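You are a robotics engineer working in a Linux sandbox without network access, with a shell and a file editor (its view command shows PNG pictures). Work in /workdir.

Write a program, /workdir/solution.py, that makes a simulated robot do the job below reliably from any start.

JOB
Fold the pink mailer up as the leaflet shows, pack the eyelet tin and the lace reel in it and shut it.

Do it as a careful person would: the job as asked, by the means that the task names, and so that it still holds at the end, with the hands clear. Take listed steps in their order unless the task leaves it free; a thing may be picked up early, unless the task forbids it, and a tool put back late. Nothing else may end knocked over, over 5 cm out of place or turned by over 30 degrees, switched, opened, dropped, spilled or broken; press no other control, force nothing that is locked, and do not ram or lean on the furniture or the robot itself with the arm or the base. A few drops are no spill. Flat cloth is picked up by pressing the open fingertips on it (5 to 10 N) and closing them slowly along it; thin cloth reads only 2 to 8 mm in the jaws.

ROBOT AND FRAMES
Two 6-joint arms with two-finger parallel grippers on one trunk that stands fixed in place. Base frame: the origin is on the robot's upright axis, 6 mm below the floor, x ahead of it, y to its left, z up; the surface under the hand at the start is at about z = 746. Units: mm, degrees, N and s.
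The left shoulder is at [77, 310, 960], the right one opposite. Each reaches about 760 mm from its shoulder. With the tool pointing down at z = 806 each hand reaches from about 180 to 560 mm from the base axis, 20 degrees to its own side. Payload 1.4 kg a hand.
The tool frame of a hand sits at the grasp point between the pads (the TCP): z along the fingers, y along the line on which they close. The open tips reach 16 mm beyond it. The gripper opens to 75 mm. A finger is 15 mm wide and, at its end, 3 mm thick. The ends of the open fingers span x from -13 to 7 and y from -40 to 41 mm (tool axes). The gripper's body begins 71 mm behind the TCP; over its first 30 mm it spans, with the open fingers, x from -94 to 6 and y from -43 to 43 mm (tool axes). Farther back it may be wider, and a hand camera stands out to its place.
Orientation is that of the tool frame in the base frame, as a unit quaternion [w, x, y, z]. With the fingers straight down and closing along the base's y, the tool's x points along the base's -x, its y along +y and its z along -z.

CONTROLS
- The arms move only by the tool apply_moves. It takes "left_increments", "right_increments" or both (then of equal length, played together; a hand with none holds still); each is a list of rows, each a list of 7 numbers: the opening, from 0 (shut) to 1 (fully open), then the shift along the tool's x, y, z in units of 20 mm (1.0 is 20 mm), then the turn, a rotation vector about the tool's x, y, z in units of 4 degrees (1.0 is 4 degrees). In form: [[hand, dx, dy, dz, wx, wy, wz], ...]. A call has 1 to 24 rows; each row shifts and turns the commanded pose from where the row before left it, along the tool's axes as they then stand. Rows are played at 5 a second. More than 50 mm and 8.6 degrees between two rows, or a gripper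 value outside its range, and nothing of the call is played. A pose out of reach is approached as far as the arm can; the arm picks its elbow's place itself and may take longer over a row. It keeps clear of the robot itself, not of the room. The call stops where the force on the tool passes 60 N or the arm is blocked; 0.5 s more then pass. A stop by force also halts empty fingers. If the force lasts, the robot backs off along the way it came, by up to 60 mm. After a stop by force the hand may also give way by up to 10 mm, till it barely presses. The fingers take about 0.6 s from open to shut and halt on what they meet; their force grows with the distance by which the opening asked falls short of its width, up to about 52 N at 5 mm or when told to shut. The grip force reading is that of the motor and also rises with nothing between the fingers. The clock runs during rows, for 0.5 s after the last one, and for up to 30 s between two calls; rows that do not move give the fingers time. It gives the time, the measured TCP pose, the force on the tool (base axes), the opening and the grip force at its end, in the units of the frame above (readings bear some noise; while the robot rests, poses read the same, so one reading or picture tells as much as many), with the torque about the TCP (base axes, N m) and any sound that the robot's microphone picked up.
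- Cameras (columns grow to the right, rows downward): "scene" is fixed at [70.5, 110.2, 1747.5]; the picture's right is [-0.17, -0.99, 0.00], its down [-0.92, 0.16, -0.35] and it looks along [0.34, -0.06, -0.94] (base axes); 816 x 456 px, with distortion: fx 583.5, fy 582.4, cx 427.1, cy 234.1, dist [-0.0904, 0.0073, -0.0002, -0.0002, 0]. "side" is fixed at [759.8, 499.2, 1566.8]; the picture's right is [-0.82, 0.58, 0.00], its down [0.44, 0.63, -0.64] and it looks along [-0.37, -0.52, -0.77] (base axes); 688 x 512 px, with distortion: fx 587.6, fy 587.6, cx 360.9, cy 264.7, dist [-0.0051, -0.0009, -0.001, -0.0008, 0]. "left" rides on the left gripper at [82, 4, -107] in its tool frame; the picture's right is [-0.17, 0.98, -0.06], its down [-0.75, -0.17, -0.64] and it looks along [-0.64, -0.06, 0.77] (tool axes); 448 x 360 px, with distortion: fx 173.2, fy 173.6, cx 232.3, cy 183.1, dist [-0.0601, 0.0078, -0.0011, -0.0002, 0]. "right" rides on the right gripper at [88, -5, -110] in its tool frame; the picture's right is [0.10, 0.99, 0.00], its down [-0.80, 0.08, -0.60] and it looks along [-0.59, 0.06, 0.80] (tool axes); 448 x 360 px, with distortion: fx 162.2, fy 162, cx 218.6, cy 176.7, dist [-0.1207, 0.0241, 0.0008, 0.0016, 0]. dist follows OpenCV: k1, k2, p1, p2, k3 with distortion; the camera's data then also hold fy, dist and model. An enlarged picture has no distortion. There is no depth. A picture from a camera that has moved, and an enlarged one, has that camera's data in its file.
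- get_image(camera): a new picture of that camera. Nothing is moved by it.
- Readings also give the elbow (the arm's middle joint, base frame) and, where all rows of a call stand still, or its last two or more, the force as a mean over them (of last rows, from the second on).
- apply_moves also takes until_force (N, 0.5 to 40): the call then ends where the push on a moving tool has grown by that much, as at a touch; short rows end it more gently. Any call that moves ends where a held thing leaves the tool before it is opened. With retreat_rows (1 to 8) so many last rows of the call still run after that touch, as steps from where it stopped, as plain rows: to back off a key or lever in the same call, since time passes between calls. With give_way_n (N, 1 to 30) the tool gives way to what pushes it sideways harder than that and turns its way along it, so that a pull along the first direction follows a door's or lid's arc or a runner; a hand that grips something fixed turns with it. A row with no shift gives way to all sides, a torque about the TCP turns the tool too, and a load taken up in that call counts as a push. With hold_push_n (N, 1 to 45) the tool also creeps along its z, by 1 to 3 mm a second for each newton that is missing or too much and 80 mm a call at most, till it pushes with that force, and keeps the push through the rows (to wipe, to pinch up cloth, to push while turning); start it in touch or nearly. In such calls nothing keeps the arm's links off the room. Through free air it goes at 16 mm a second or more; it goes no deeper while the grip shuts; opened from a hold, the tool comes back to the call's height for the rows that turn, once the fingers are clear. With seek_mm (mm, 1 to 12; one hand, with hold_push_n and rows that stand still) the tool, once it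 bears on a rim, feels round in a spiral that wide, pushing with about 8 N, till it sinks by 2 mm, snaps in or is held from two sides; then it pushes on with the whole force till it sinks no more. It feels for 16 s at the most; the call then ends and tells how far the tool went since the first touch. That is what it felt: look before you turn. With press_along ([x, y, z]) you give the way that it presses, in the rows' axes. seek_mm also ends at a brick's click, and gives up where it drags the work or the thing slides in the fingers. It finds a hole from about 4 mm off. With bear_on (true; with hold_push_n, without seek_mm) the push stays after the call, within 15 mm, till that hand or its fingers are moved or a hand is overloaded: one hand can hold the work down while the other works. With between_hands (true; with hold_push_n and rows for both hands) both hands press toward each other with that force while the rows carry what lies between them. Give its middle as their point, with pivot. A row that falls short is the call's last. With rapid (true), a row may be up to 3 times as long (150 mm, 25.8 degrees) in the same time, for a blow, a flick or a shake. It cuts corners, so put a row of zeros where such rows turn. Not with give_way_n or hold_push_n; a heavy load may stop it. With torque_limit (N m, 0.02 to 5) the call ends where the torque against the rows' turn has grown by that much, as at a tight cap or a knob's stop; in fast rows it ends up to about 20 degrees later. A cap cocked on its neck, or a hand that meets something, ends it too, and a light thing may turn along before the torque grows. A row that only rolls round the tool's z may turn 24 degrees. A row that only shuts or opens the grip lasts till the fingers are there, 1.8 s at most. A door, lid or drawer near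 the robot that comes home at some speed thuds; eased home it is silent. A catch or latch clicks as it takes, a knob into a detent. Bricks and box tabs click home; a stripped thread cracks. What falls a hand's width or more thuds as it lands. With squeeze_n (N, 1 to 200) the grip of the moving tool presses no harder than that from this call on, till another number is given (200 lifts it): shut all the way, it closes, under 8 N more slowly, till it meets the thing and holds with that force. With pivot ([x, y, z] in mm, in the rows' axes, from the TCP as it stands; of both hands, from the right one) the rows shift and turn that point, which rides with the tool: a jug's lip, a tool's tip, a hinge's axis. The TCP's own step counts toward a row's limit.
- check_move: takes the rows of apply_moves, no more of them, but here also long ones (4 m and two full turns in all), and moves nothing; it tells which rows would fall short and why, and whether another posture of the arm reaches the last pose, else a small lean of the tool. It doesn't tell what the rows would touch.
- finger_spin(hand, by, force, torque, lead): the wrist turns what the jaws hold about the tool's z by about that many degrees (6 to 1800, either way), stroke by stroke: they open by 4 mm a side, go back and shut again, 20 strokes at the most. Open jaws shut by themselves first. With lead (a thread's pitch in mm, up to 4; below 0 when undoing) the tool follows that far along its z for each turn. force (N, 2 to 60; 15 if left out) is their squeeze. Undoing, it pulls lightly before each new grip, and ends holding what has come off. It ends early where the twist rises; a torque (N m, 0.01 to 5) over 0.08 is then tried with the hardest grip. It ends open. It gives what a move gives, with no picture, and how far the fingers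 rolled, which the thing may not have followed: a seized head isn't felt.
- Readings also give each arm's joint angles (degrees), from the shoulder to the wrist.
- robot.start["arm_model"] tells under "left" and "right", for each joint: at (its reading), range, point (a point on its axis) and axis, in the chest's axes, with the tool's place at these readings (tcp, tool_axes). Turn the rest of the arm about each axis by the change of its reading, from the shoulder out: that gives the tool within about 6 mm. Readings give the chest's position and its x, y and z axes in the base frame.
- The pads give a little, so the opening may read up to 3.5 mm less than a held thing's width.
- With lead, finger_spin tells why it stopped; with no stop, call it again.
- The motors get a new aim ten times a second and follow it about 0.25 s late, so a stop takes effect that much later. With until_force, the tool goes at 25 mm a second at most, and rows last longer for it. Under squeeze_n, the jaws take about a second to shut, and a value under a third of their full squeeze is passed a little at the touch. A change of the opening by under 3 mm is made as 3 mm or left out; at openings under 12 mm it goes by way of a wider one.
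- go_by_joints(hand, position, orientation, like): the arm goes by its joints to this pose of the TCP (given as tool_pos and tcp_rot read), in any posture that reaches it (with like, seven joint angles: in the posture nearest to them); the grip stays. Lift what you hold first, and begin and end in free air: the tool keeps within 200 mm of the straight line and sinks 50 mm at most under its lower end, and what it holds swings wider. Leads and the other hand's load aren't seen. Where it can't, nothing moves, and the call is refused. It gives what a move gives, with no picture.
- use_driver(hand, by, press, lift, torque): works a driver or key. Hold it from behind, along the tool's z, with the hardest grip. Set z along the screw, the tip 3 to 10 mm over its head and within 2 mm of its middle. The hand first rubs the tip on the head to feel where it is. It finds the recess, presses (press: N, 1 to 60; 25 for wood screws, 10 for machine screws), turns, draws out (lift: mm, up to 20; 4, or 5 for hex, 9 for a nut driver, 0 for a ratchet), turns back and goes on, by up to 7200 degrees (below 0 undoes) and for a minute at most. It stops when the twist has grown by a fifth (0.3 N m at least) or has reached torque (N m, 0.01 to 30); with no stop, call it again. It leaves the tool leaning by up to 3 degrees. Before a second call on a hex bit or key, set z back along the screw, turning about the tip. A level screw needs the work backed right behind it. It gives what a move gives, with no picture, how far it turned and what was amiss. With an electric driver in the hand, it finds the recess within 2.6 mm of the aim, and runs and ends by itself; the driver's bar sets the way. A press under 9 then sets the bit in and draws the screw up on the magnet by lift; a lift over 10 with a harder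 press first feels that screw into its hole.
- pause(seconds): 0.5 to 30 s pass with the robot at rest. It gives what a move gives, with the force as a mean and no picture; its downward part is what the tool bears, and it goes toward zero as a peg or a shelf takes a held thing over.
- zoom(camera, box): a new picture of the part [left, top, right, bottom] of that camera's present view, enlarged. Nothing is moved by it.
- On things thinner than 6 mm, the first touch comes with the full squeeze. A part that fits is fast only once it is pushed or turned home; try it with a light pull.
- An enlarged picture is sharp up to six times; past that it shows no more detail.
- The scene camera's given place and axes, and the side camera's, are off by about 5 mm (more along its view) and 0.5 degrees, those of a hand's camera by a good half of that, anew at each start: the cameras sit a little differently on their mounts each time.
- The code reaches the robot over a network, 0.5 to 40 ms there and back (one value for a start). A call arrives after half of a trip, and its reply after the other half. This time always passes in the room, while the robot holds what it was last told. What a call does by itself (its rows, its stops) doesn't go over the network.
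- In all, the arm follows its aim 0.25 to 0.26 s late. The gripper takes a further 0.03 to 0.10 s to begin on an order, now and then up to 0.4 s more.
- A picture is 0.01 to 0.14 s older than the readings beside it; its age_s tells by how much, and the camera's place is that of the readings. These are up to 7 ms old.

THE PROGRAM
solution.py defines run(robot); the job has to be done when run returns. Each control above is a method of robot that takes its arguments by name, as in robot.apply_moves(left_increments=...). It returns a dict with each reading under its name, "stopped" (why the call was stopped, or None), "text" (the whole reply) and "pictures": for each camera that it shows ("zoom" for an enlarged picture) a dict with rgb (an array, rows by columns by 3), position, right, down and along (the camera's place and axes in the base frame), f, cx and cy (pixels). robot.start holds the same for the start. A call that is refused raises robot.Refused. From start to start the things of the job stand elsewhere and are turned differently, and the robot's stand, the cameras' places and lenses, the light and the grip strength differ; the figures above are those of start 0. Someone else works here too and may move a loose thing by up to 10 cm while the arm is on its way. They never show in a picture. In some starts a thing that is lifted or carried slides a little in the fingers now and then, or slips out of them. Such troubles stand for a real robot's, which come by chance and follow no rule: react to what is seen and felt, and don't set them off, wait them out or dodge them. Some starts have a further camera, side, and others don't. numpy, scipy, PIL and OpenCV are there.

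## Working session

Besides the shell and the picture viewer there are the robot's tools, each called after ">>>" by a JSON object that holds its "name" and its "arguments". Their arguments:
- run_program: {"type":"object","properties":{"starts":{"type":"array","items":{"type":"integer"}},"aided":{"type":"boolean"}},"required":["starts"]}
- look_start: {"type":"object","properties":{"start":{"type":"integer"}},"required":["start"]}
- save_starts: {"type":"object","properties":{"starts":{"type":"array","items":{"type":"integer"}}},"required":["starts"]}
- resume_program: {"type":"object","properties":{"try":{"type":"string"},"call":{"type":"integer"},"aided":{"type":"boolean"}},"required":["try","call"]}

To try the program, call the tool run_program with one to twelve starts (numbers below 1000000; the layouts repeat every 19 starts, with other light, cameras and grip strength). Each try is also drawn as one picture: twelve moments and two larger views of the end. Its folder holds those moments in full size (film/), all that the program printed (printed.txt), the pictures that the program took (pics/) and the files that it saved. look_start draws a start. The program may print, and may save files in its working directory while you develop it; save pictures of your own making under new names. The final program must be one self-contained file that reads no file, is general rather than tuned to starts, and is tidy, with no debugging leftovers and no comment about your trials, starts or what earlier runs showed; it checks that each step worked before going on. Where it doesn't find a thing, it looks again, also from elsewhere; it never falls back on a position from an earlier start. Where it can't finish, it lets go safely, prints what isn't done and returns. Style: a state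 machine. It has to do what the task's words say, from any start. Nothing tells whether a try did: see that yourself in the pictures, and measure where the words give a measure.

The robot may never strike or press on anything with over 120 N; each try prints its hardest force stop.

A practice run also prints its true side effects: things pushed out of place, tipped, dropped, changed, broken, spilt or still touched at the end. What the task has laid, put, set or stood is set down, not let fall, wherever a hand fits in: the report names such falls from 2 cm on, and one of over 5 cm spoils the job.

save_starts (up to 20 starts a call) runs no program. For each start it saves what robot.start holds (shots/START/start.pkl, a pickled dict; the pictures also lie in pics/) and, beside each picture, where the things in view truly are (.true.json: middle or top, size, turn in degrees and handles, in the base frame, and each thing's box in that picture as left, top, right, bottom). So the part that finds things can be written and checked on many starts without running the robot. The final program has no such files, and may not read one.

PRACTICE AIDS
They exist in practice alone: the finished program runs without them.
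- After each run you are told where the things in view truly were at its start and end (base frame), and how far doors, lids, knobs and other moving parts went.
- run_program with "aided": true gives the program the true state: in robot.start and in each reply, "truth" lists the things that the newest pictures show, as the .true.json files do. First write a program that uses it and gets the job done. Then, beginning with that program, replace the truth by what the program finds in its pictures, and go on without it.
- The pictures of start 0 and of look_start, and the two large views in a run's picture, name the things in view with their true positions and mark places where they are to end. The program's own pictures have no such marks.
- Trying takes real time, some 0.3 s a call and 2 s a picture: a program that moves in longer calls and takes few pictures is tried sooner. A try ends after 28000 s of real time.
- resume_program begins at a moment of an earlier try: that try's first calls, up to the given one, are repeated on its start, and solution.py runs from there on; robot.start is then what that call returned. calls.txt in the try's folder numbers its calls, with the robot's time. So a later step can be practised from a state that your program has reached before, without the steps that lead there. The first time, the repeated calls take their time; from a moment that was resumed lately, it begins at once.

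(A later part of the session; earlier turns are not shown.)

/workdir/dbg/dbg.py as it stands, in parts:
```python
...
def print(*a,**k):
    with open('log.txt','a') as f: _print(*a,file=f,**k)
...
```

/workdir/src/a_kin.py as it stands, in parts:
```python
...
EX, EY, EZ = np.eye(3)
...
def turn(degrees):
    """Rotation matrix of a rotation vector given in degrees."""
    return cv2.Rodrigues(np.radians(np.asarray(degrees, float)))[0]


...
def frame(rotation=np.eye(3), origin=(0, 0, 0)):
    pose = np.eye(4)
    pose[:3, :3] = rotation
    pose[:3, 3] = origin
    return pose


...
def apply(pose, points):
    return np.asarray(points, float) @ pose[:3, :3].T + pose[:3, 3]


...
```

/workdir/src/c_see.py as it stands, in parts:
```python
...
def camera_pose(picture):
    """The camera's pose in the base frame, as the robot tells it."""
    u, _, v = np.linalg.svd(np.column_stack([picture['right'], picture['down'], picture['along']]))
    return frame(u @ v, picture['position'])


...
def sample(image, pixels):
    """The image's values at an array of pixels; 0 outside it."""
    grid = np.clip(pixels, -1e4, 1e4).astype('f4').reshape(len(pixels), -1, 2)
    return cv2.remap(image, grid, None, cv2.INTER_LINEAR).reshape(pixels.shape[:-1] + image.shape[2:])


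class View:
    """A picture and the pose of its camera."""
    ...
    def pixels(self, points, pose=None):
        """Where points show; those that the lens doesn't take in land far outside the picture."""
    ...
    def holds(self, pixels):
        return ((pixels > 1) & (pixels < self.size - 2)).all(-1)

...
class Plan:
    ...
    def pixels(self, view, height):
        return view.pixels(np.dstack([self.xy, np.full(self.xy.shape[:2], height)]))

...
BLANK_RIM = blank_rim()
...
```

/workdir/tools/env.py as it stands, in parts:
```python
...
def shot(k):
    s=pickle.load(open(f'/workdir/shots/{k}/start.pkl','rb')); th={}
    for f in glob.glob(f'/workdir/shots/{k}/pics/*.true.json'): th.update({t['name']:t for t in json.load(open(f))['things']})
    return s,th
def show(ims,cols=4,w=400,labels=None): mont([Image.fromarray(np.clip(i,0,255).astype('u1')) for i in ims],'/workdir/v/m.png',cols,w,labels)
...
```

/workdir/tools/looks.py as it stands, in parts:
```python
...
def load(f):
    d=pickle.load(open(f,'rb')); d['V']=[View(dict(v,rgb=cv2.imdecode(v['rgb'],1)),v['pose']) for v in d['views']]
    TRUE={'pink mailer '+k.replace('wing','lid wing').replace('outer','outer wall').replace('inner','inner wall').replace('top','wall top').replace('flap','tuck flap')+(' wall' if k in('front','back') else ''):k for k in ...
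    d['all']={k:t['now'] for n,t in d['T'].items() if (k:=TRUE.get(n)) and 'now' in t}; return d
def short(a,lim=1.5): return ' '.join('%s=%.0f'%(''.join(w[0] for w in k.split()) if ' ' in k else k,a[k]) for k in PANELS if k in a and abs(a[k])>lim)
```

```bash
cd /workdir; cat src/j_lid.py src/z_run.py dbg/dbg.py; cat tools/env.py tools/looks.py
```

```text
# ---------------------------------------------------------------- shutting the lid

ON_FLAP = vec(230, 12, -CARD / 2)


def on_lid(job, panel, point, **angles):
    return apply(panel_poses({**job.angles, **angles})[panel], point)


def take_lid(job, arm, panel, hold, out):
    """Pinches the standing lid, or its flap, from above."""
    rotation = along(arm, out, job.angles['back'] + job.angles['lid'] + job.angles['flap'] - 90)
    arm.to(on_lid(job, panel, (275, 130 * arm.sign, 0)), rotation, PINCH, 60, pace=40)
    arm.to(on_lid(job, panel, hold + (30, 22 * arm.sign, 0)))
    arm.to(on_lid(job, panel, hold), pace=15)
    job.body.play(squeeze_n=200)
    pinch(job.body, arm, None, 22)


def fold_wing(job, arm):
    holder, s = job.other(arm), arm.sign
    take_lid(job, holder, 'lid', vec(197, 44 * holder.sign, 0), 38)
    job.angles['lid'] = 90 - job.angles['back']
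    holder.to(on_lid(job, 'lid', (197, 44 * holder.sign, 0)), along(holder, 38), force=-3 * EZ, rows=3)
    sweep_flat(job, arm, on_lid(job, 'lid', (153, 67 * s, 0)), s * EY, -EX, 33, along(arm, 58), 13)
    job.stand_back(arm)
    job.body.play()
    leave_pinch(holder)
    job.angles[arm.hand + ' wing'] = 100


def press_on_side_wall(arm):
    """Queues holding the tray down by the top of a side wall, clear of the lid's way."""
    s = arm.sign
    arm.to((-10, 110 * s, 95), along(arm, 55), CORNER, 56, pace=40)
    arm.to((-10, 76 * s, 70))
    arm.to((-10, 76 * s, 62.5), force=-EZ, pace=3)
    arm.to(force=(0, -s, -14), rows=3)


def leave_side_wall(arm):
    arm.to(rows=3)
    arm.by((0, 30 * arm.sign, 25))


def crease_flap(job):
    """Pinches the tuck flap from above and turns it forward while the lid stays upright."""
    body, arm, holder = job.body, job.right, job.left
    hold, upright = vec(240, -25, 0), 90 - job.angles['back']

    def take(lid, flap, **how):
        arm.to(on_lid(job, 'flap', hold, lid=upright + lid, flap=flap), along(arm, 30, lid + flap), **how)
        brace(holder, arm)

    press_on_side_wall(holder)
    body.play()
    take_lid(job, arm, 'flap', hold, 30)
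    for angle in np.linspace(job.angles['flap'], 88, 14):
        take(-angle / 11, angle, force=min(angle / 20, 1.2) * EX)
    body.play()
    body.pause(SETTING_TIME)
    for angle in (75, 65, 55, 50):
        take(0, angle)
    arm.to(grip=45, rows=3)
    arm.by(-60 * arm.goal[:3, 2] @ arm.work[:3, :3])
    arm.by(-70 * EY)
    body.play()
    leave_side_wall(holder)
    job.angles.update(lid=upright, flap=50)


def straddle(job, arm, lid, flap, inward, onward):
    """Queues one fingertip on the flap and the other behind the lid, pushing toward the lid's hinge and round it."""
    poses = panel_poses({'back': 90, 'lid': lid, 'flap': flap})
    lean = np.interp(lid, (10, 70), (-8, 20))
    tip, normal = apply(poses['flap'], ON_FLAP), poses['lid'][:3, 2]
    span = (apply(poses['lid'], ON_FLAP) - tip) @ normal / (vec(cos(lean), 0, sin(lean)) @ normal)
    grip = span + np.interp(flap, (85, 108), (18, 0))
    arm.to(tip, along(arm, 35, lean), (6.5, -arm.sign * grip / 2, 16), grip,
           force=poses['lid'][:3, :3] @ vec(-inward, 0, onward), pace=8)
    brace(job.other(arm), arm, 0.5)


def tuck_flap(job):
    """Takes the corner of lid and flap between the fingers, leads the flap in behind the front wall, shuts the lid."""
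    body, arm, holder = job.body, job.right, job.left
    lid, flap = job.angles['lid'] + job.angles['back'] - 90, job.angles['flap']
    press_on_side_wall(holder)
    first = on_lid(job, 'flap', ON_FLAP)
    arm.to(first + (0, 150 * arm.sign, 40), along(arm, 35, -8), (6.5, -20 * arm.sign, 16), 40, pace=40)
    arm.to(first + (8, 0, 20))
    body.play(squeeze_n=200)
    for share in np.linspace(0, 1, 9):
        straddle(job, arm, lid + 12 * share, flap + share * (110 - flap), 8 * share, 0)
    body.play()
    body.pause(3)
    for angle in np.arange(lid + 15, 71, 3):
        straddle(job, arm, angle, 113, np.interp(angle, (20, 45, 60), (8, 5, 4)), 2.3)
        if angle % 12 < 3:
            body.play()
    body.play()
    rear = (6.5, arm.sign * arm.grip / 2, 16)
    spot = apply(inverse(job.mailer @ panel_poses({'back': 90, 'lid': angle})['lid']) @ arm.goal, rear)
    for angle, grip in ((70, 50), (73, 60), (78, 66), (84, 66), (90, 66)):
        arm.to(on_lid(job, 'lid', spot, back=90, lid=angle), along(arm, 35, 20), (6.5, arm.sign * grip / 2, 16), grip,
               force=-(angle - 58) / 4 * EZ, rows=2)
    holder.to(force=-12 * EZ, rows=5)
    leave_side_wall(holder)
    body.play()
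    body.pause(SETTING_TIME)
    let_up(arm)
    job.angles.update(lid=91, flap=89)


# ---------------------------------------------------------------- the state machine

State = namedtuple('State', 'act done moves tries', defaults=((), 4))


def at_least(**least):
    return lambda job: all(job.angles[name.replace('_', ' ')] >= angle for name, angle in least.items())


def side_states(hand):
    """The states that fold one side of the mailer, with the hand of that side."""
    def by_hand(act):
        return lambda job: act(job, job.body.arms[hand])

    def folded(panel, angle):
        return at_least(**{f'{hand} {panel}': angle}), [f'{hand} {panel}']

    def rolled(outer, over):
        return lambda job: job.angles[wall[0]] >= outer and job.angles[wall[1]] + job.angles[wall[2]] >= over

    wall = [f'{hand} {panel}' for panel in ('outer', 'top', 'inner')]
    return {
        'back ear': State(by_hand(fold_back_ear), *folded('back ear', 75), 6),
        'front ear': State(by_hand(fold_front_ear), *folded('front ear', 62)),
        'outer wall': State(by_hand(lift_side_wall), rolled(35, 25), wall),
        'inner wall': State(by_hand(lock_side_wall), rolled(82, 170), wall + ['back']),
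        'wing': State(by_hand(fold_wing), *folded('wing', 84)),
    }


LEFT, RIGHT = side_states('left'), side_states('right')
STATES = {
    'find the blank': State(survey, lambda job: job.mailer is not None),
    'fold the left back ear': LEFT['back ear'],
    'fold the right back ear': RIGHT['back ear'],
    'raise the back wall': State(raise_back_wall, at_least(back=34), ['back'], 5),
    'slide': State(lambda job: slide(job, job.left, frame(origin=(340, np.clip(job.mailer[1, 3], -40, 20), job.mailer[2, 3]))),
                   lambda job: job.angles['front'] > 30 or job.mailer is not None and abs(job.mailer[0, 3] - 345) < 20 and abs(job.mailer[1, 3] + 10) < 45 and abs(job.mailer[1, 0]) < 0.1),
    'lift the front wall': State(raise_front_wall, at_least(front=30), ['base', 'front']),
    'stand the front wall up': State(fold_front_wall, at_least(front=76), ['front']),
    'fold the right front ear': RIGHT['front ear'],
    'fold the left front ear': LEFT['front ear'],
    'raise the left outer wall': LEFT['outer wall'],
    'lock the left inner wall': LEFT['inner wall'],
    'raise the right outer wall': RIGHT['outer wall'],
    'lock the right inner wall': RIGHT['inner wall'],
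    'fold the left wing': LEFT['wing'],
    'fold the right wing': RIGHT['wing'],
    'crease the tuck flap': State(crease_flap, at_least(flap=38), ['flap']),
    'shut the lid': State(tuck_flap, at_least(lid=86, flap=80), ['lid', 'flap']),
}


def states_left(job):
    return [name for name, state in STATES.items() if not state.done(job)]


def let_go(job):
    """Eases both hands off whatever they touch, and draws them back and up."""
    body = job.body
    for _ in range(3):
        with contextlib.suppress(Trouble, job.robot.Refused):
            body.forget_moves()
            for arm in body.arms.values():
                arm.to(point=TIP, grip=max(arm.width, 26), rows=3)
                with contextlib.suppress(Trouble):
                    arm.by(-40 * arm.goal[:3, 2] @ arm.work[:3, :3], pace=10)
                    arm.by(70 * EZ)
            body.play(squeeze_n=200)
            return


def perform(job, name):
    """Carries a state out and looks at what came of it."""
    try:
        STATES[name].act(job)
        job.look(STATES[name].moves)
    except (Trouble, job.robot.Refused) as trouble:
        print(f'{name}: {trouble}')
        let_go(job)
        if job.mailer is not None:
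            with contextlib.suppress(Trouble, job.robot.Refused):
                job.look(STATES[name].moves)


def work(job):
    """The machine's state is always the first one that the cameras don't show as done."""
    tries = Counter()
    while (left := states_left(job)) and tries[left[0]] < STATES[left[0]].tries:
        tries[left[0]] += 1
        perform(job, left[0])
    print('Not done: ' + ', '.join(left) if left else 'The mailer is folded, packed and shut.')


def run(robot):
    work(Job(robot))


# ======== debugging wrapper ========
import pickle, time, traceback, sys
np.set_printoptions(precision=1,suppress=True,linewidth=200)
_print=print
def print(*a,**k):
    with open('log.txt','a') as f: _print(*a,file=f,**k)
TRUE={'pink mailer '+k.replace('wing','lid wing').replace('outer','outer wall').replace('inner','inner wall').replace('top','wall top').replace('flap','tuck flap')+(' wall' if k in('front','back') else ''):k for k in PANELS}
def short(a,lim=1.5): return ' '.join('%s=%.0f'%(''.join(w[0] for w in k.split()) if ' ' in k else k,a[k]) for k in PANELS if k in a and abs(a[k])>lim)
class Count:
    def __init__(s,robot): s.robot=robot; s.start=robot.start; s.n=0; s.Refused=robot.Refused; s.T={}; s.new={}; s.t=0; s.W=None; s.note(robot.start); s.trace=(); s.side=None
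    def note(s,r):
        s.t=r.get('t',s.t)
        for t in r.get('truth',[]):
            if 'now' in t or 'now' not in s.T.get(t['name'],{}): s.T[t['name']]=s.new[t['name']]=t
        ex=[l for l in r.get('text','').split('\n') if l and not l.startswith(('t:','left_','right_','chest')) and 'joints allow' not in l]
        if ex and s.n and 'pictures' not in r or ex and not r.get('pictures'): print('  TEXT',s.n,[e[:150] for e in ex])
    def __getattr__(s,k):
        f=getattr(s.robot,k)
        def g(**kw): s.n+=1; r=f(**kw); s.note(r); return r
        return g
    def angles(s,new=False): return {k:t['now'] for n,t in (s.new if new else s.T).items() if (k:=TRUE.get(n)) and 'now' in t}
    def pose(s,name='pink mailer'):
        m=s.T[name]; return (np.eye(4) if s.W is None else s.W)@frame(turn(EZ*(m['yaw']+90*(name=='pink mailer'))),m['centre'])
def side_zoom(job,half=150,p=(20,0,50)):
    R=job.robot; box=apply(job.mailer,vec(*p)+half*np.array([(1,0,0),(-1,0,0),(0,1,0),(0,-1,0),(0,0,1),(0,0,-1)]))
    if R.side is None: job.scene(box)
    else: R.zoom(camera='side',box=R.side.box_round(box))
def peek(job,cams=('left','right'),tag=''):
    R=job.robot
    if cams: R.new={}
    for c in cams:
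        if c=='side': side_zoom(job,*CFG.get('zoom',()))
        else: R.get_image(camera=c)
    if 'pink mailer' in R.T:
        d=inverse(job.mailer)@R.pose(); print('     ==',tag,R.n,d[:3,3].round(),'%.0f'%turn_of(d[:3,:3])[2],R.T['pink mailer']['tilt'] or '',short(R.angles(True)))
_play=Body.play
def play(s,**o):
    f=traceback.extract_stack()[-2]; k=CFG.get('fine',{}).get(f.name)
    while k and max(len(a.queue) for a in s.arms.values())>k:
        keep={h:(a.queue[k:],a.goal,a.force) for h,a in s.arms.items()}
        for a in s.arms.values(): a.queue=a.queue[:k]
        _play(s,**o); o={}; print('  fine',*['%s %s w%.0f'%(h[0],a.place().round(),a.width) for h,a in s.arms.items()],end=''); peek(JOB,['side'])
        for h,a in s.arms.items(): a.queue=keep[h][0]
    mv=[a for a in s.arms.values() if a.queue]; _play(s,**o)
    if s.robot.trace and mv:
        f=traceback.extract_stack()[-2]
        if f.name=='look': return
        fm=lambda v,k='%.0f':','.join(k%x for x in v)
        print(f.name[:8],*['%s %s off %s F %s w%.0f |'%(a.hand[0],fm(a.place()+a.lag()),fm(-a.lag()),fm(a.force@a.work[:3,:3],'%.1f'),a.width) for a in mv],end='')
        peek(JOB,[mv[0].hand if c=='own' else OTHER[mv[0].hand] if c=='other' else c for c in s.robot.trace])
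Body.play=play
_vinit=View.__init__
def vinit(s,picture,pose): _vinit(s,picture,pose); s.picture=picture
View.__init__=vinit
def pack_view(v): return dict(v.picture,rgb=cv2.imencode('.png',v.picture['rgb'])[1],pose=v.pose)
def slim(v): return v and dict(v.picture,rgb=v.picture['rgb'].shape,pose=v.pose)
def fat(d): return d and View(dict(d,rgb=np.zeros(d['rgb'],'u1')),d['pose'])
_look=Job.glance
def look(job,moved=()):
    R=job.robot; _look(job,moved); R.new={}
    if R.T: side_zoom(job,130)
    views=[job.scene(apply(job.mailer,np.vstack([BLANK_BOX,(50,0,230)]))),job.hand_view(job.left),job.hand_view(job.right)]
    if 'pink mailer' not in R.T: return
    pickle.dump(dict(views=[pack_view(v) for v in views],moved=moved,angles=dict(job.angles),mailer=job.mailer,true=R.angles(True),pose=R.pose(),T=R.T,W=R.W,q={h:(a.joints()[0],a.pose(),a.width) for h,a in job.body.arms.items()}),open('look_%03d.pkl'%R.n,'wb'))
    peek(job,(),'look'); job.angles.update(R.angles()); d=inverse(job.mailer)@R.pose()
    if np.hypot(*d[:2,3])>1.6 or abs(turn_of(d[:3,:3])[2])>.9: p=R.pose(); p[2,3]=job.mailer[2,3]; job.set_mailer(p)
Job.glance=look
def mark(job,name):
    R=job.robot
    d=dict(job={k:v for k,v in job.__dict__.items() if k not in('robot','body','left','right','overview')},overview=slim(job.overview),side=slim(R.side),arms={h:a.__dict__ for h,a in job.body.arms.items()},R=dict(n=R.n,T=R.T,W=R.W),name=name)
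    pickle.dump(d,open('mark_%03d.pkl'%R.n,'wb')); print('MARK',R.n,name,'t=%.0f'%R.t)
class Stop(BaseException): pass
def hit(name,keys): return any(k in name for k in keys)
_perform=perform
def perform(job,name):
    R=job.robot; mark(job,name)
    if hit(name,CFG.get('stop',())): raise Stop
    R.trace=CFG.get('cams',('own',)) if hit(name,CFG.get('trace',())) else ()
    _perform(job,name)
    if hit(name,CFG.get('once',())): mark(job,'end'); raise Stop
_let_go=let_go
def let_go(job):
    print('TROUBLE',job.left.width,job.right.width,[(f.name,f.line[:70]) for f in traceback.extract_tb(sys.exc_info()[2])[1:] if f.name not in('to','add','by','play','<lambda>')]); _let_go(job)
_set=Job.set_mailer
def set_mailer(job,pose):
    R=job.robot; first=job.mailer is None; _set(job,pose)
    if first and 'pink mailer' in R.T: R.W=None; R.W=job.mailer@inverse(R.pose()); print('W',R.W[:3,3],pose[:3,3],'%.0f'%turn_of(pose[:3,:3])[2])
Job.set_mailer=set_mailer
def run(robot):
    global JOB
    R=Count(robot)
    if RESUME:
        d=pickle.loads(RESUME); job=Job.__new__(Job); job.__dict__.update(d['job']); job.robot=R; R.__dict__.update(d['R']); job.overview=fat(d['overview']); R.side=fat(d['side'])
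        b=job.body=Body.__new__(Body); b.robot=R; b.news=''; b.arms={h:Arm.__new__(Arm) for h in HANDS}
        for h in HANDS: b.arms[h].__dict__.update(d['arms'][h])
        job.left,job.right=b.left,b.right=b.arms.values()
    else:
        job=Job(R); p=robot.start['pictures'].get('side'); R.side=p and View(p,camera_pose(p))
    JOB=job; job.angles.update(CFG.get('angles',{}))
    try: work(job); mark(job,'end'); _print('left:',states_left(job)[:1],short(R.angles()))
    except Stop: pass
_fit=fit_arm
def fit_arm(*a):
    m=_fit(*a); print('fit',a[0].hand,m); return m
import glob,pickle,json,sys,time
for _f in sorted(glob.glob('/workdir/src/*.py')): exec(compile(open(_f).read(),_f,'exec'))
sys.path.insert(0,'/workdir/tools')
from mont import mont
from PIL import Image
np.set_printoptions(precision=1,suppress=True,linewidth=200)
def shot(k):
    s=pickle.load(open(f'/workdir/shots/{k}/start.pkl','rb')); th={}
    for f in glob.glob(f'/workdir/shots/{k}/pics/*.true.json'): th.update({t['name']:t for t in json.load(open(f))['things']})
    return s,th
def show(ims,cols=4,w=400,labels=None): mont([Image.fromarray(np.clip(i,0,255).astype('u1')) for i in ims],'/workdir/v/m.png',cols,w,labels)
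import hand as H, itertools
class _A:
    def __init__(s,h): s.hand=h; s.sign=SIGN[h]
LA,RA=_A('left'),_A('right')
def P(p,R,pt=(0,0,16)): return frame(R,vec(*p)-R@vec(*pt))
def pair(l,r,at=(392,0,0)):
    M=frame(turn(at[2]*EZ),(at[0],at[1],742)); (ql,ml),(qr,mr)=joints_for('left',M@l),joints_for('right',M@r); bl,br=arm_balls('left',ql),arm_balls('right',qr)
    return dict(arms=round(arm_gap(bl,br)),room=(round(ml),round(mr)),chest=round(min(chest_gap(bl),chest_gap(br))))
exec(open('/workdir/tools/env.py').read())
def load(f):
    d=pickle.load(open(f,'rb')); d['V']=[View(dict(v,rgb=cv2.imdecode(v['rgb'],1)),v['pose']) for v in d['views']]
    TRUE={'pink mailer '+k.replace('wing','lid wing').replace('outer','outer wall').replace('inner','inner wall').replace('top','wall top').replace('flap','tuck flap')+(' wall' if k in('front','back') else ''):k for k in PANELS}
    d['all']={k:t['now'] for n,t in d['T'].items() if (k:=TRUE.get(n)) and 'now' in t}; return d
def short(a,lim=1.5): return ' '.join('%s=%.0f'%(''.join(w[0] for w in k.split()) if ' ' in k else k,a[k]) for k in PANELS if k in a and abs(a[k])>lim)
```

```bash
cd /workdir; ls runs/*/look_*.pkl | wc -l; ls runs/*/look_*.pkl | cut -d/ -f2 | uniq -c; cat tools/mock2.py tools/window.py
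```

```text
134
      1 041_start0
      2 043_start0
      5 044_start0
      5 045_start0
      1 046_start0
      1 047_start0
      2 048_start0
      2 049_start0
      2 050_start0
      2 052_start0
      1 053_start0
      2 054_start0
      3 055_start0
      2 056_start0
      1 057_start0
      3 058_start0
      3 059_start0
      3 060_start0
      5 061_start0
      5 062_start0
      2 063_start0
      1 064_start0
     20 065_start19
     23 065_start38
     22 065_start57
     10 065_start76
      1 066_start19
      1 067_start19
      1 068_start19
      2 069_start38
"""dry run of solution.py: kinematic checks and clearances"""
import sys,pickle,os,traceback; sys.path[:0]=['/workdir','/workdir/tools']; os.chdir('/tmp')
import solution as S, numpy as np, hand as H
from scipy.spatial.transform import Rotation
S.print=lambda *a,**k: print(*a) if a[0] in('TROUBLE',) else None
class R:
    Refused=KeyError
    def __init__(s):
        s.start=pickle.load(open('/workdir/shots/0/start.pkl','rb')); s.r={k:v for k,v in s.start.items() if k!='pictures'}; s.r['text']=''; s.T={h:S.reading(s.r,h) for h in S.HANDS}; s.t=0
    def apply_moves(s,**k):
        s.r=dict(s.r); s.t+=.5+.2*max(len(k.get(h+'_increments',[])) for h in S.HANDS)
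        for h,a in S.JOB.body.arms.items():
            T=S.chain(h,a.q)[0]; q=Rotation.from_matrix(T[:3,:3]).as_quat(); s.r[h+'_tcp_rot']=[q[3],*q[:3]]; s.r[h+'_tool_pos']=T[:3,3]; s.r[h+'_gripper_width']=Any(a.grip)
        return s.r
    def pause(s,seconds): s.t+=seconds; return s.r
    def get_image(s,**k): return dict(s.r,pictures=s.start['pictures'])
    def zoom(s,camera,box): return dict(s.r,pictures={'zoom':s.start['pictures'][camera]})
class Any(float):
    __lt__=__gt__=lambda s,o:True
_p=S._play; SEEN=set()
def play(b,**o):
    job=S.JOB; worst={}; paths=[[q for *_,q in a.queue] or [a.q] for a in b.arms.values()]
    for i in range(max(map(len,paths))): worst['arms']=min(worst.get('arms',99),S.arm_gap(*(S.arm_balls(h,p[min(i,len(p)-1)]) for h,p in zip(S.HANDS,paths)))-8)
    for h,a in b.arms.items():
        for aim,g,q in a.queue:
            P=S.inverse(job.mailer)@a.stand@S.chain(h,q+(a.errors*S.error_causes(h,q)).sum(0))[0]; qa,room=S.joints_for(h,aim)
            m=H.gaps(P,round(g/3)*3,job.angles,tip=-10); m['low']-=15; m['chest']=S.chest_gap(S.arm_balls(h,qa))-30; m['room']=room+1
            for k,v in m.items(): worst[h[0]+' '+k]=min(worst.get(h[0]+' '+k,99),v)
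    w={k:round(v) for k,v in worst.items() if v<3 and (S.CUR,k) not in SEEN}; SEEN.update((S.CUR,k) for k in w if k[2:] in S.PANELS)
    if w: print('  warn',[(f.name,f.lineno) for f in traceback.extract_stack() if f.name not in('play','<module>','run','<lambda>','work','perform')],w)
    _p(b,**o)
S._play=play; S.Body.check_apart=lambda s:None; S.Job.glance=lambda j,m=():None; S.peek=lambda *a:None; _m=S.mark; S.mark=lambda j,n:(print(n),setattr(S,'CUR',n))
def survey(job): x,y,a=map(float,sys.argv[1:4] or (334,-16,-11)); job.set_mailer(S.frame(S.turn(S.EZ*a),(x,y,742))); S.park(job.body,job.left,job.right)
S.STATES['find the blank']=S.STATES['find the blank']._replace(act=survey)
r=R(); S.run(r); print('mock time',round(r.t))
exec(open('/workdir/tools/env.py').read())
import traceback
class Any(float):
    __lt__=__gt__=lambda s,o:True
class R: start=shot(0)[0]; Refused=KeyError
def record(acts,at,angles):
    job=Job(R); job.set_mailer(frame(turn(at[2]*EZ),(at[0],at[1],742))); job.angles.update(angles); rows=[]; last={h:None for h in HANDS}
    def add(s,goal,force):
        s.goal,s.force=goal,force; st=[f for f in traceback.extract_stack() if 'src/' in f.filename and f.name not in('to','by')]
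        s.queue.append((inverse(job.mailer)@goal,force,s.point,st[-1].name+':%d'%st[-1].lineno,'pace=40' in st[-1].line))
    Arm.add=add; Arm.pose=lambda s:s.goal
    def play(b,**o):
        for i in range(max(len(a.queue) for a in b.arms.values())):
            for h,a in b.arms.items():
                if i<len(a.queue):
                    e=a.queue[i]; transit=e[4] and (i+1<len(a.queue) and a.queue[i+1][3]==e[3] or 'stand_back' in e[3]); last[h]=None if transit else e
            rows.append(dict(last))
        for a in b.arms.values(): a.queue=[]; a.width=Any(0)
    Body.play=play; Body.pause=lambda s,t:None; Job.glance=lambda s,m=():None
    job.look()
    for a in acts: STATES[a].act(job); job.look()
    return rows
def margins(rows,at,z=742):
    M=frame(turn(at[2]*EZ),(at[0],at[1],z)); w={}
    def note(k,v,t):
        if v<w.get(k,(999,))[0]: w[k]=(round(v),t)
    for r in rows:
        B={}
        for h,e in r.items():
            if e is None: continue
            q,room=joints_for(h,M@e[0]); note('room',room,h[0]+e[3]); pose,pl,ax=chain(h,q)
            B[h]=arm_balls(h,q); note('chest',chest_gap(arm_balls(h,q+np.degrees(joint_torques(pl,ax,apply(pose,e[2]),e[1])/STIFFNESS)))-25,h[0]+e[3])
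        if len(B)==2: note('arms',arm_gap(*B.values()),r['left'][3]+'/'+r['right'][3])
    return w
N=list(STATES)
if __name__=='__main__':
  for name,acts,at,ang,grid in [('P1',N[1:3],(300,0,0),{},[(x,y,a) for x in (240,300,360) for y,a in((0,0),(0,-20),(90,0),(90,20),(90,-20),(-160,-17))]),
     ('P3',N[6:],(380,-20,0),{'back':38,'front':50,'left back ear':102,'right back ear':90},[(x,y,a) for x in (350,380,410) for y,a in((0,0),(0,-10),(0,10),(-50,0),(50,0),(-100,0),(-100,-10))])]:
    rows=record(acts,at,ang)[::3]; print(name,len(rows))
    for g in grid: print(g,' '.join('%s %d %s'%(k,v[0],v[1] if v[0]<6 else '') for k,v in margins(rows,g).items()))
```

```bash
cd /workdir; cat > tools/t16.py <<'E'
exec(open('/workdir/tools/looks.py').read())
fs=sorted(glob.glob('runs/065_start38/look_*.pkl'))
for f in fs:
    d=load(f); print(f[-7:-4],d['moved'],short(d['all']),[v.rgb.shape[:2] for v in d['V']][:1])
ims=[]
for k in sys.argv[1:]:
    d=load('runs/065_start38/look_%s.pkl'%k); ims+=[cv2.imdecode(v['rgb'],1) for v in d['views']]
if ims: show(ims,3,520)
E
python3 tools/t16.py
```

```text
054 ()  [(453, 816)]
082 ['left back ear'] lbe=102 [(453, 816)]
112 ['right back ear'] lbe=102 rbe=102 [(453, 816)]
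129 ['back'] back=28 lbe=102 rbe=90 [(453, 816)]
146 ['back'] back=34 lbe=102 rbe=90 [(453, 816)]
164 ['back'] back=34 lbe=102 rbe=90 [(453, 816)]
172 () back=34 lbe=102 rbe=90 [(453, 816)]
191 ['base', 'front'] front=92 back=36 lbe=102 rbe=90 [(453, 816)]
202 ['right front ear'] front=48 back=36 lbe=102 rbe=90 [(453, 816)]
219 ['front'] front=83 back=36 lbe=102 rbe=90 [(453, 816)]
252 ['right front ear'] front=92 back=35 lbe=102 rfe=72 rbe=90 [(453, 816)]
285 ['left front ear'] front=92 back=34 lfe=80 lbe=102 rfe=73 rbe=90 [(453, 816)]
313 ['left outer', 'left top', 'left inner'] front=92 back=34 lfe=98 lbe=102 lo=50 lt=43 li=8 rfe=73 rbe=90 [(453, 816)]
323 () front=83 back=87 lfe=98 lbe=102 lo=50 lt=43 li=8 rfe=73 rbe=91 [(453, 816)]
338 ['left outer', 'left top', 'left inner', 'back'] front=88 back=87 lfe=90 lbe=90 lo=90 lt=83 li=97 rfe=73 rbe=91 [(453, 816)]
366 ['right outer', 'right top', 'right inner'] front=91 back=87 lfe=89 lbe=90 lo=90 lt=83 li=97 rfe=90 rbe=92 ro=50 rt=57 [(453, 816)]
389 ['right outer', 'right top', 'right inner', 'back'] front=91 back=89 lfe=89 lbe=90 lo=90 lt=83 li=97 rfe=89 rbe=90 ro=90 rt=80 ri=99 [(453, 816)]
420 ['left wing'] front=91 back=90 lfe=89 lbe=90 lw=83 lo=90 lt=83 li=97 rfe=89 rbe=90 ro=90 rt=80 ri=99 [(453, 816)]
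449 ['left wing'] front=91 back=90 lfe=89 lbe=90 lw=84 lo=90 lt=83 li=97 rfe=89 rbe=90 ro=90 rt=80 ri=99 [(453, 816)]
478 ['left wing'] front=90 back=90 lfe=89 lbe=90 lw=104 lo=90 lt=83 li=97 rfe=89 rbe=90 ro=90 rt=80 ri=99 [(453, 816)]
511 ['right wing'] front=90 back=90 lfe=89 lbe=90 lw=103 lo=90 lt=83 li=97 rfe=89 rbe=90 rw=102 ro=90 rt=80 ri=99 [(453, 816)]
527 ['flap'] front=90 back=90 flap=49 lfe=90 lbe=90 lw=103 lo=90 lt=83 li=97 rfe=89 rbe=90 rw=102 ro=90 rt=80 ri=99 [(453, 816)]
551 ['lid', 'flap'] front=89 back=89 lid=92 flap=88 lfe=90 lbe=90 lw=103 lo=90 lt=83 li=97 rfe=89 rbe=90 rw=102 ro=90 rt=80 ri=99 [(453, 816)]
```

```bash
cd /workdir; python3 tools/t16.py 285 366 527 >/dev/null
```

```text
(no output)
```

View /workdir/v/m.png

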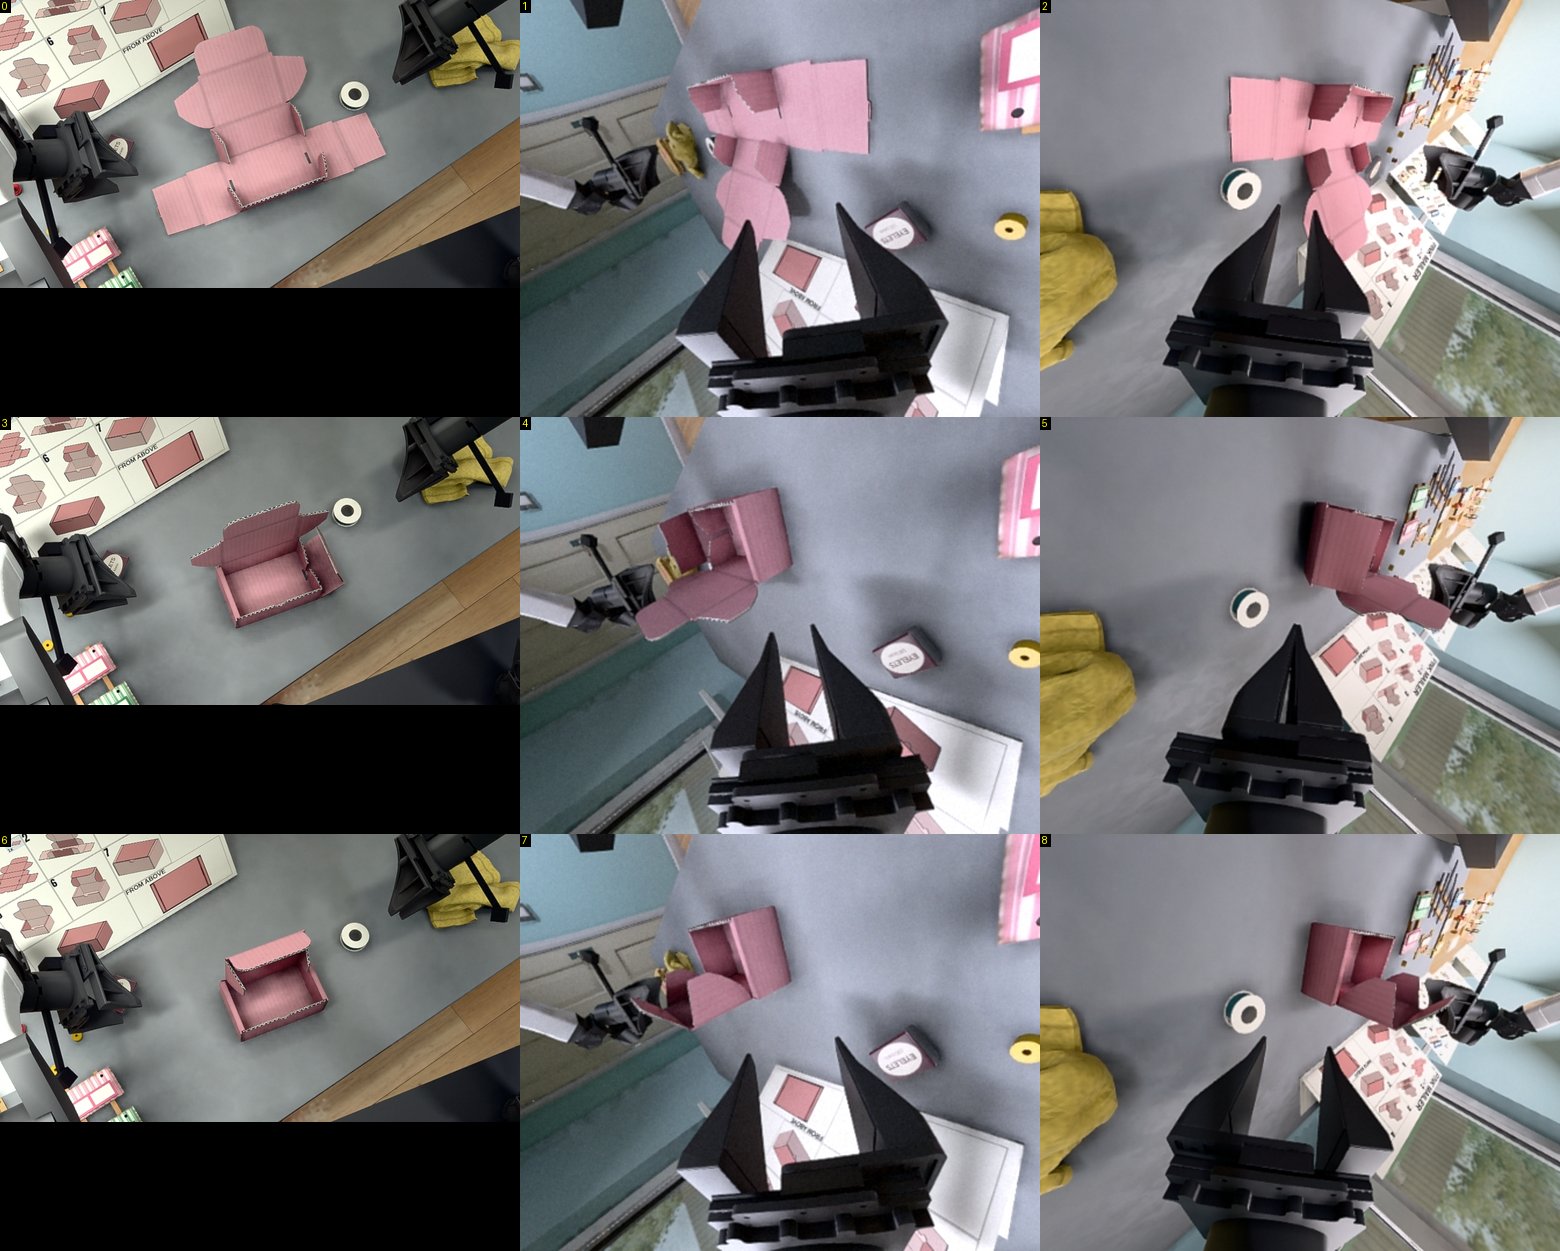

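```bash
cd /workdir; cat > tools/t17.py <<'E'
exec(open('/workdir/tools/looks.py').read())
def chroma(v):
    r,g,b=cv2.split(v.rgb); return v.pink/(r+g+30)
for k in range(19):
    s,th=shot(k); m=th['pink mailer']; M=frame(turn(EZ*(m['yaw']+90)),m['centre']); out=[]
    for c in ('scene','left','right'):
        p=s['pictures'][c]; v=View(p,camera_pose(p)); ch=chroma(v)
        ins=v.pixels(apply(M,[(x,y,0) for x in range(-80,230,10) for y in range(-40,41,10)])); ok=v.holds(ins)
        ring=v.pixels(apply(M,BLANK_RIM[0]+30*BLANK_RIM[1])); ok2=v.holds(ring)
        if ok.sum()>30 and ok2.sum()>10: out.append('%s %.3f/%.3f L%3.0f/%3.0f'%(c[0],np.median(sample(ch,ins[ok])),np.median(sample(ch,ring[ok2])),np.median(sample(v.rgb,ins[ok])[:,0]),np.median(sample(v.rgb,ring[ok2]))))
    print(k,*out,sep=' | ')
E
python3 tools/t17.py
```

```text
0 | s 0.165/0.009 L198/142 | l 0.161/0.019 L221/168 | r 0.125/-0.012 L234/184
1 | s 0.137/0.012 L189/111 | l 0.137/-0.037 L196/116 | r 0.136/-0.016 L223/132
2 | s 0.175/0.017 L202/144 | l 0.176/0.162 L236/173 | r 0.159/-0.007 L237/171
3 | s 0.129/-0.015 L249/167 | l 0.095/0.011 L242/196 | r 0.143/0.034 L243/156
4 | s 0.091/-0.018 L254/236 | l 0.058/0.016 L218/209 | r 0.077/-0.000 L255/252
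5 | s 0.123/-0.036 L206/141 | l 0.146/-0.023 L210/156 | r 0.138/-0.027 L222/162
6 | s 0.113/-0.031 L193/159 | l 0.158/0.025 L241/148 | r 0.125/0.024 L234/236
7 | s 0.127/-0.028 L187/116 | r 0.109/-0.040 L205/139
8 | s 0.111/-0.043 L234/199 | l 0.041/-0.000 L255/255 | r 0.089/0.088 L253/225
9 | s 0.175/0.010 L244/150 | l 0.127/0.031 L254/178 | r 0.173/0.007 L254/161
10 | s 0.155/0.017 L215/140 | l 0.129/0.018 L229/169 | r 0.059/-0.002 L252/203
11 | s 0.142/-0.026 L181/127 | l 0.161/-0.005 L 33/154 | r 0.148/-0.030 L227/160
12 | s 0.135/0.028 L254/250 | r 0.051/-0.061 L204/216
13 | s 0.133/-0.014 L185/107 | l 0.176/0.016 L200/111 | r 0.133/-0.012 L174/105
14 | s 0.184/0.044 L227/155 | l 0.245/0.079 L212/135 | r 0.218/0.089 L206/146
15 | s 0.170/0.001 L214/123 | l 0.162/-0.000 L238/162 | r 0.080/-0.056 L241/172
16 | s 0.175/-0.000 L218/162 | l 0.141/0.134 L239/192 | r 0.086/0.015 L255/225
17 | s 0.088/0.003 L254/168 | l 0.014/-0.002 L241/191 | r 0.144/0.074 L244/150
18 | s 0.175/0.026 L227/136 | l 0.143/0.014 L229/158 | r 0.149/0.003 L253/162
```

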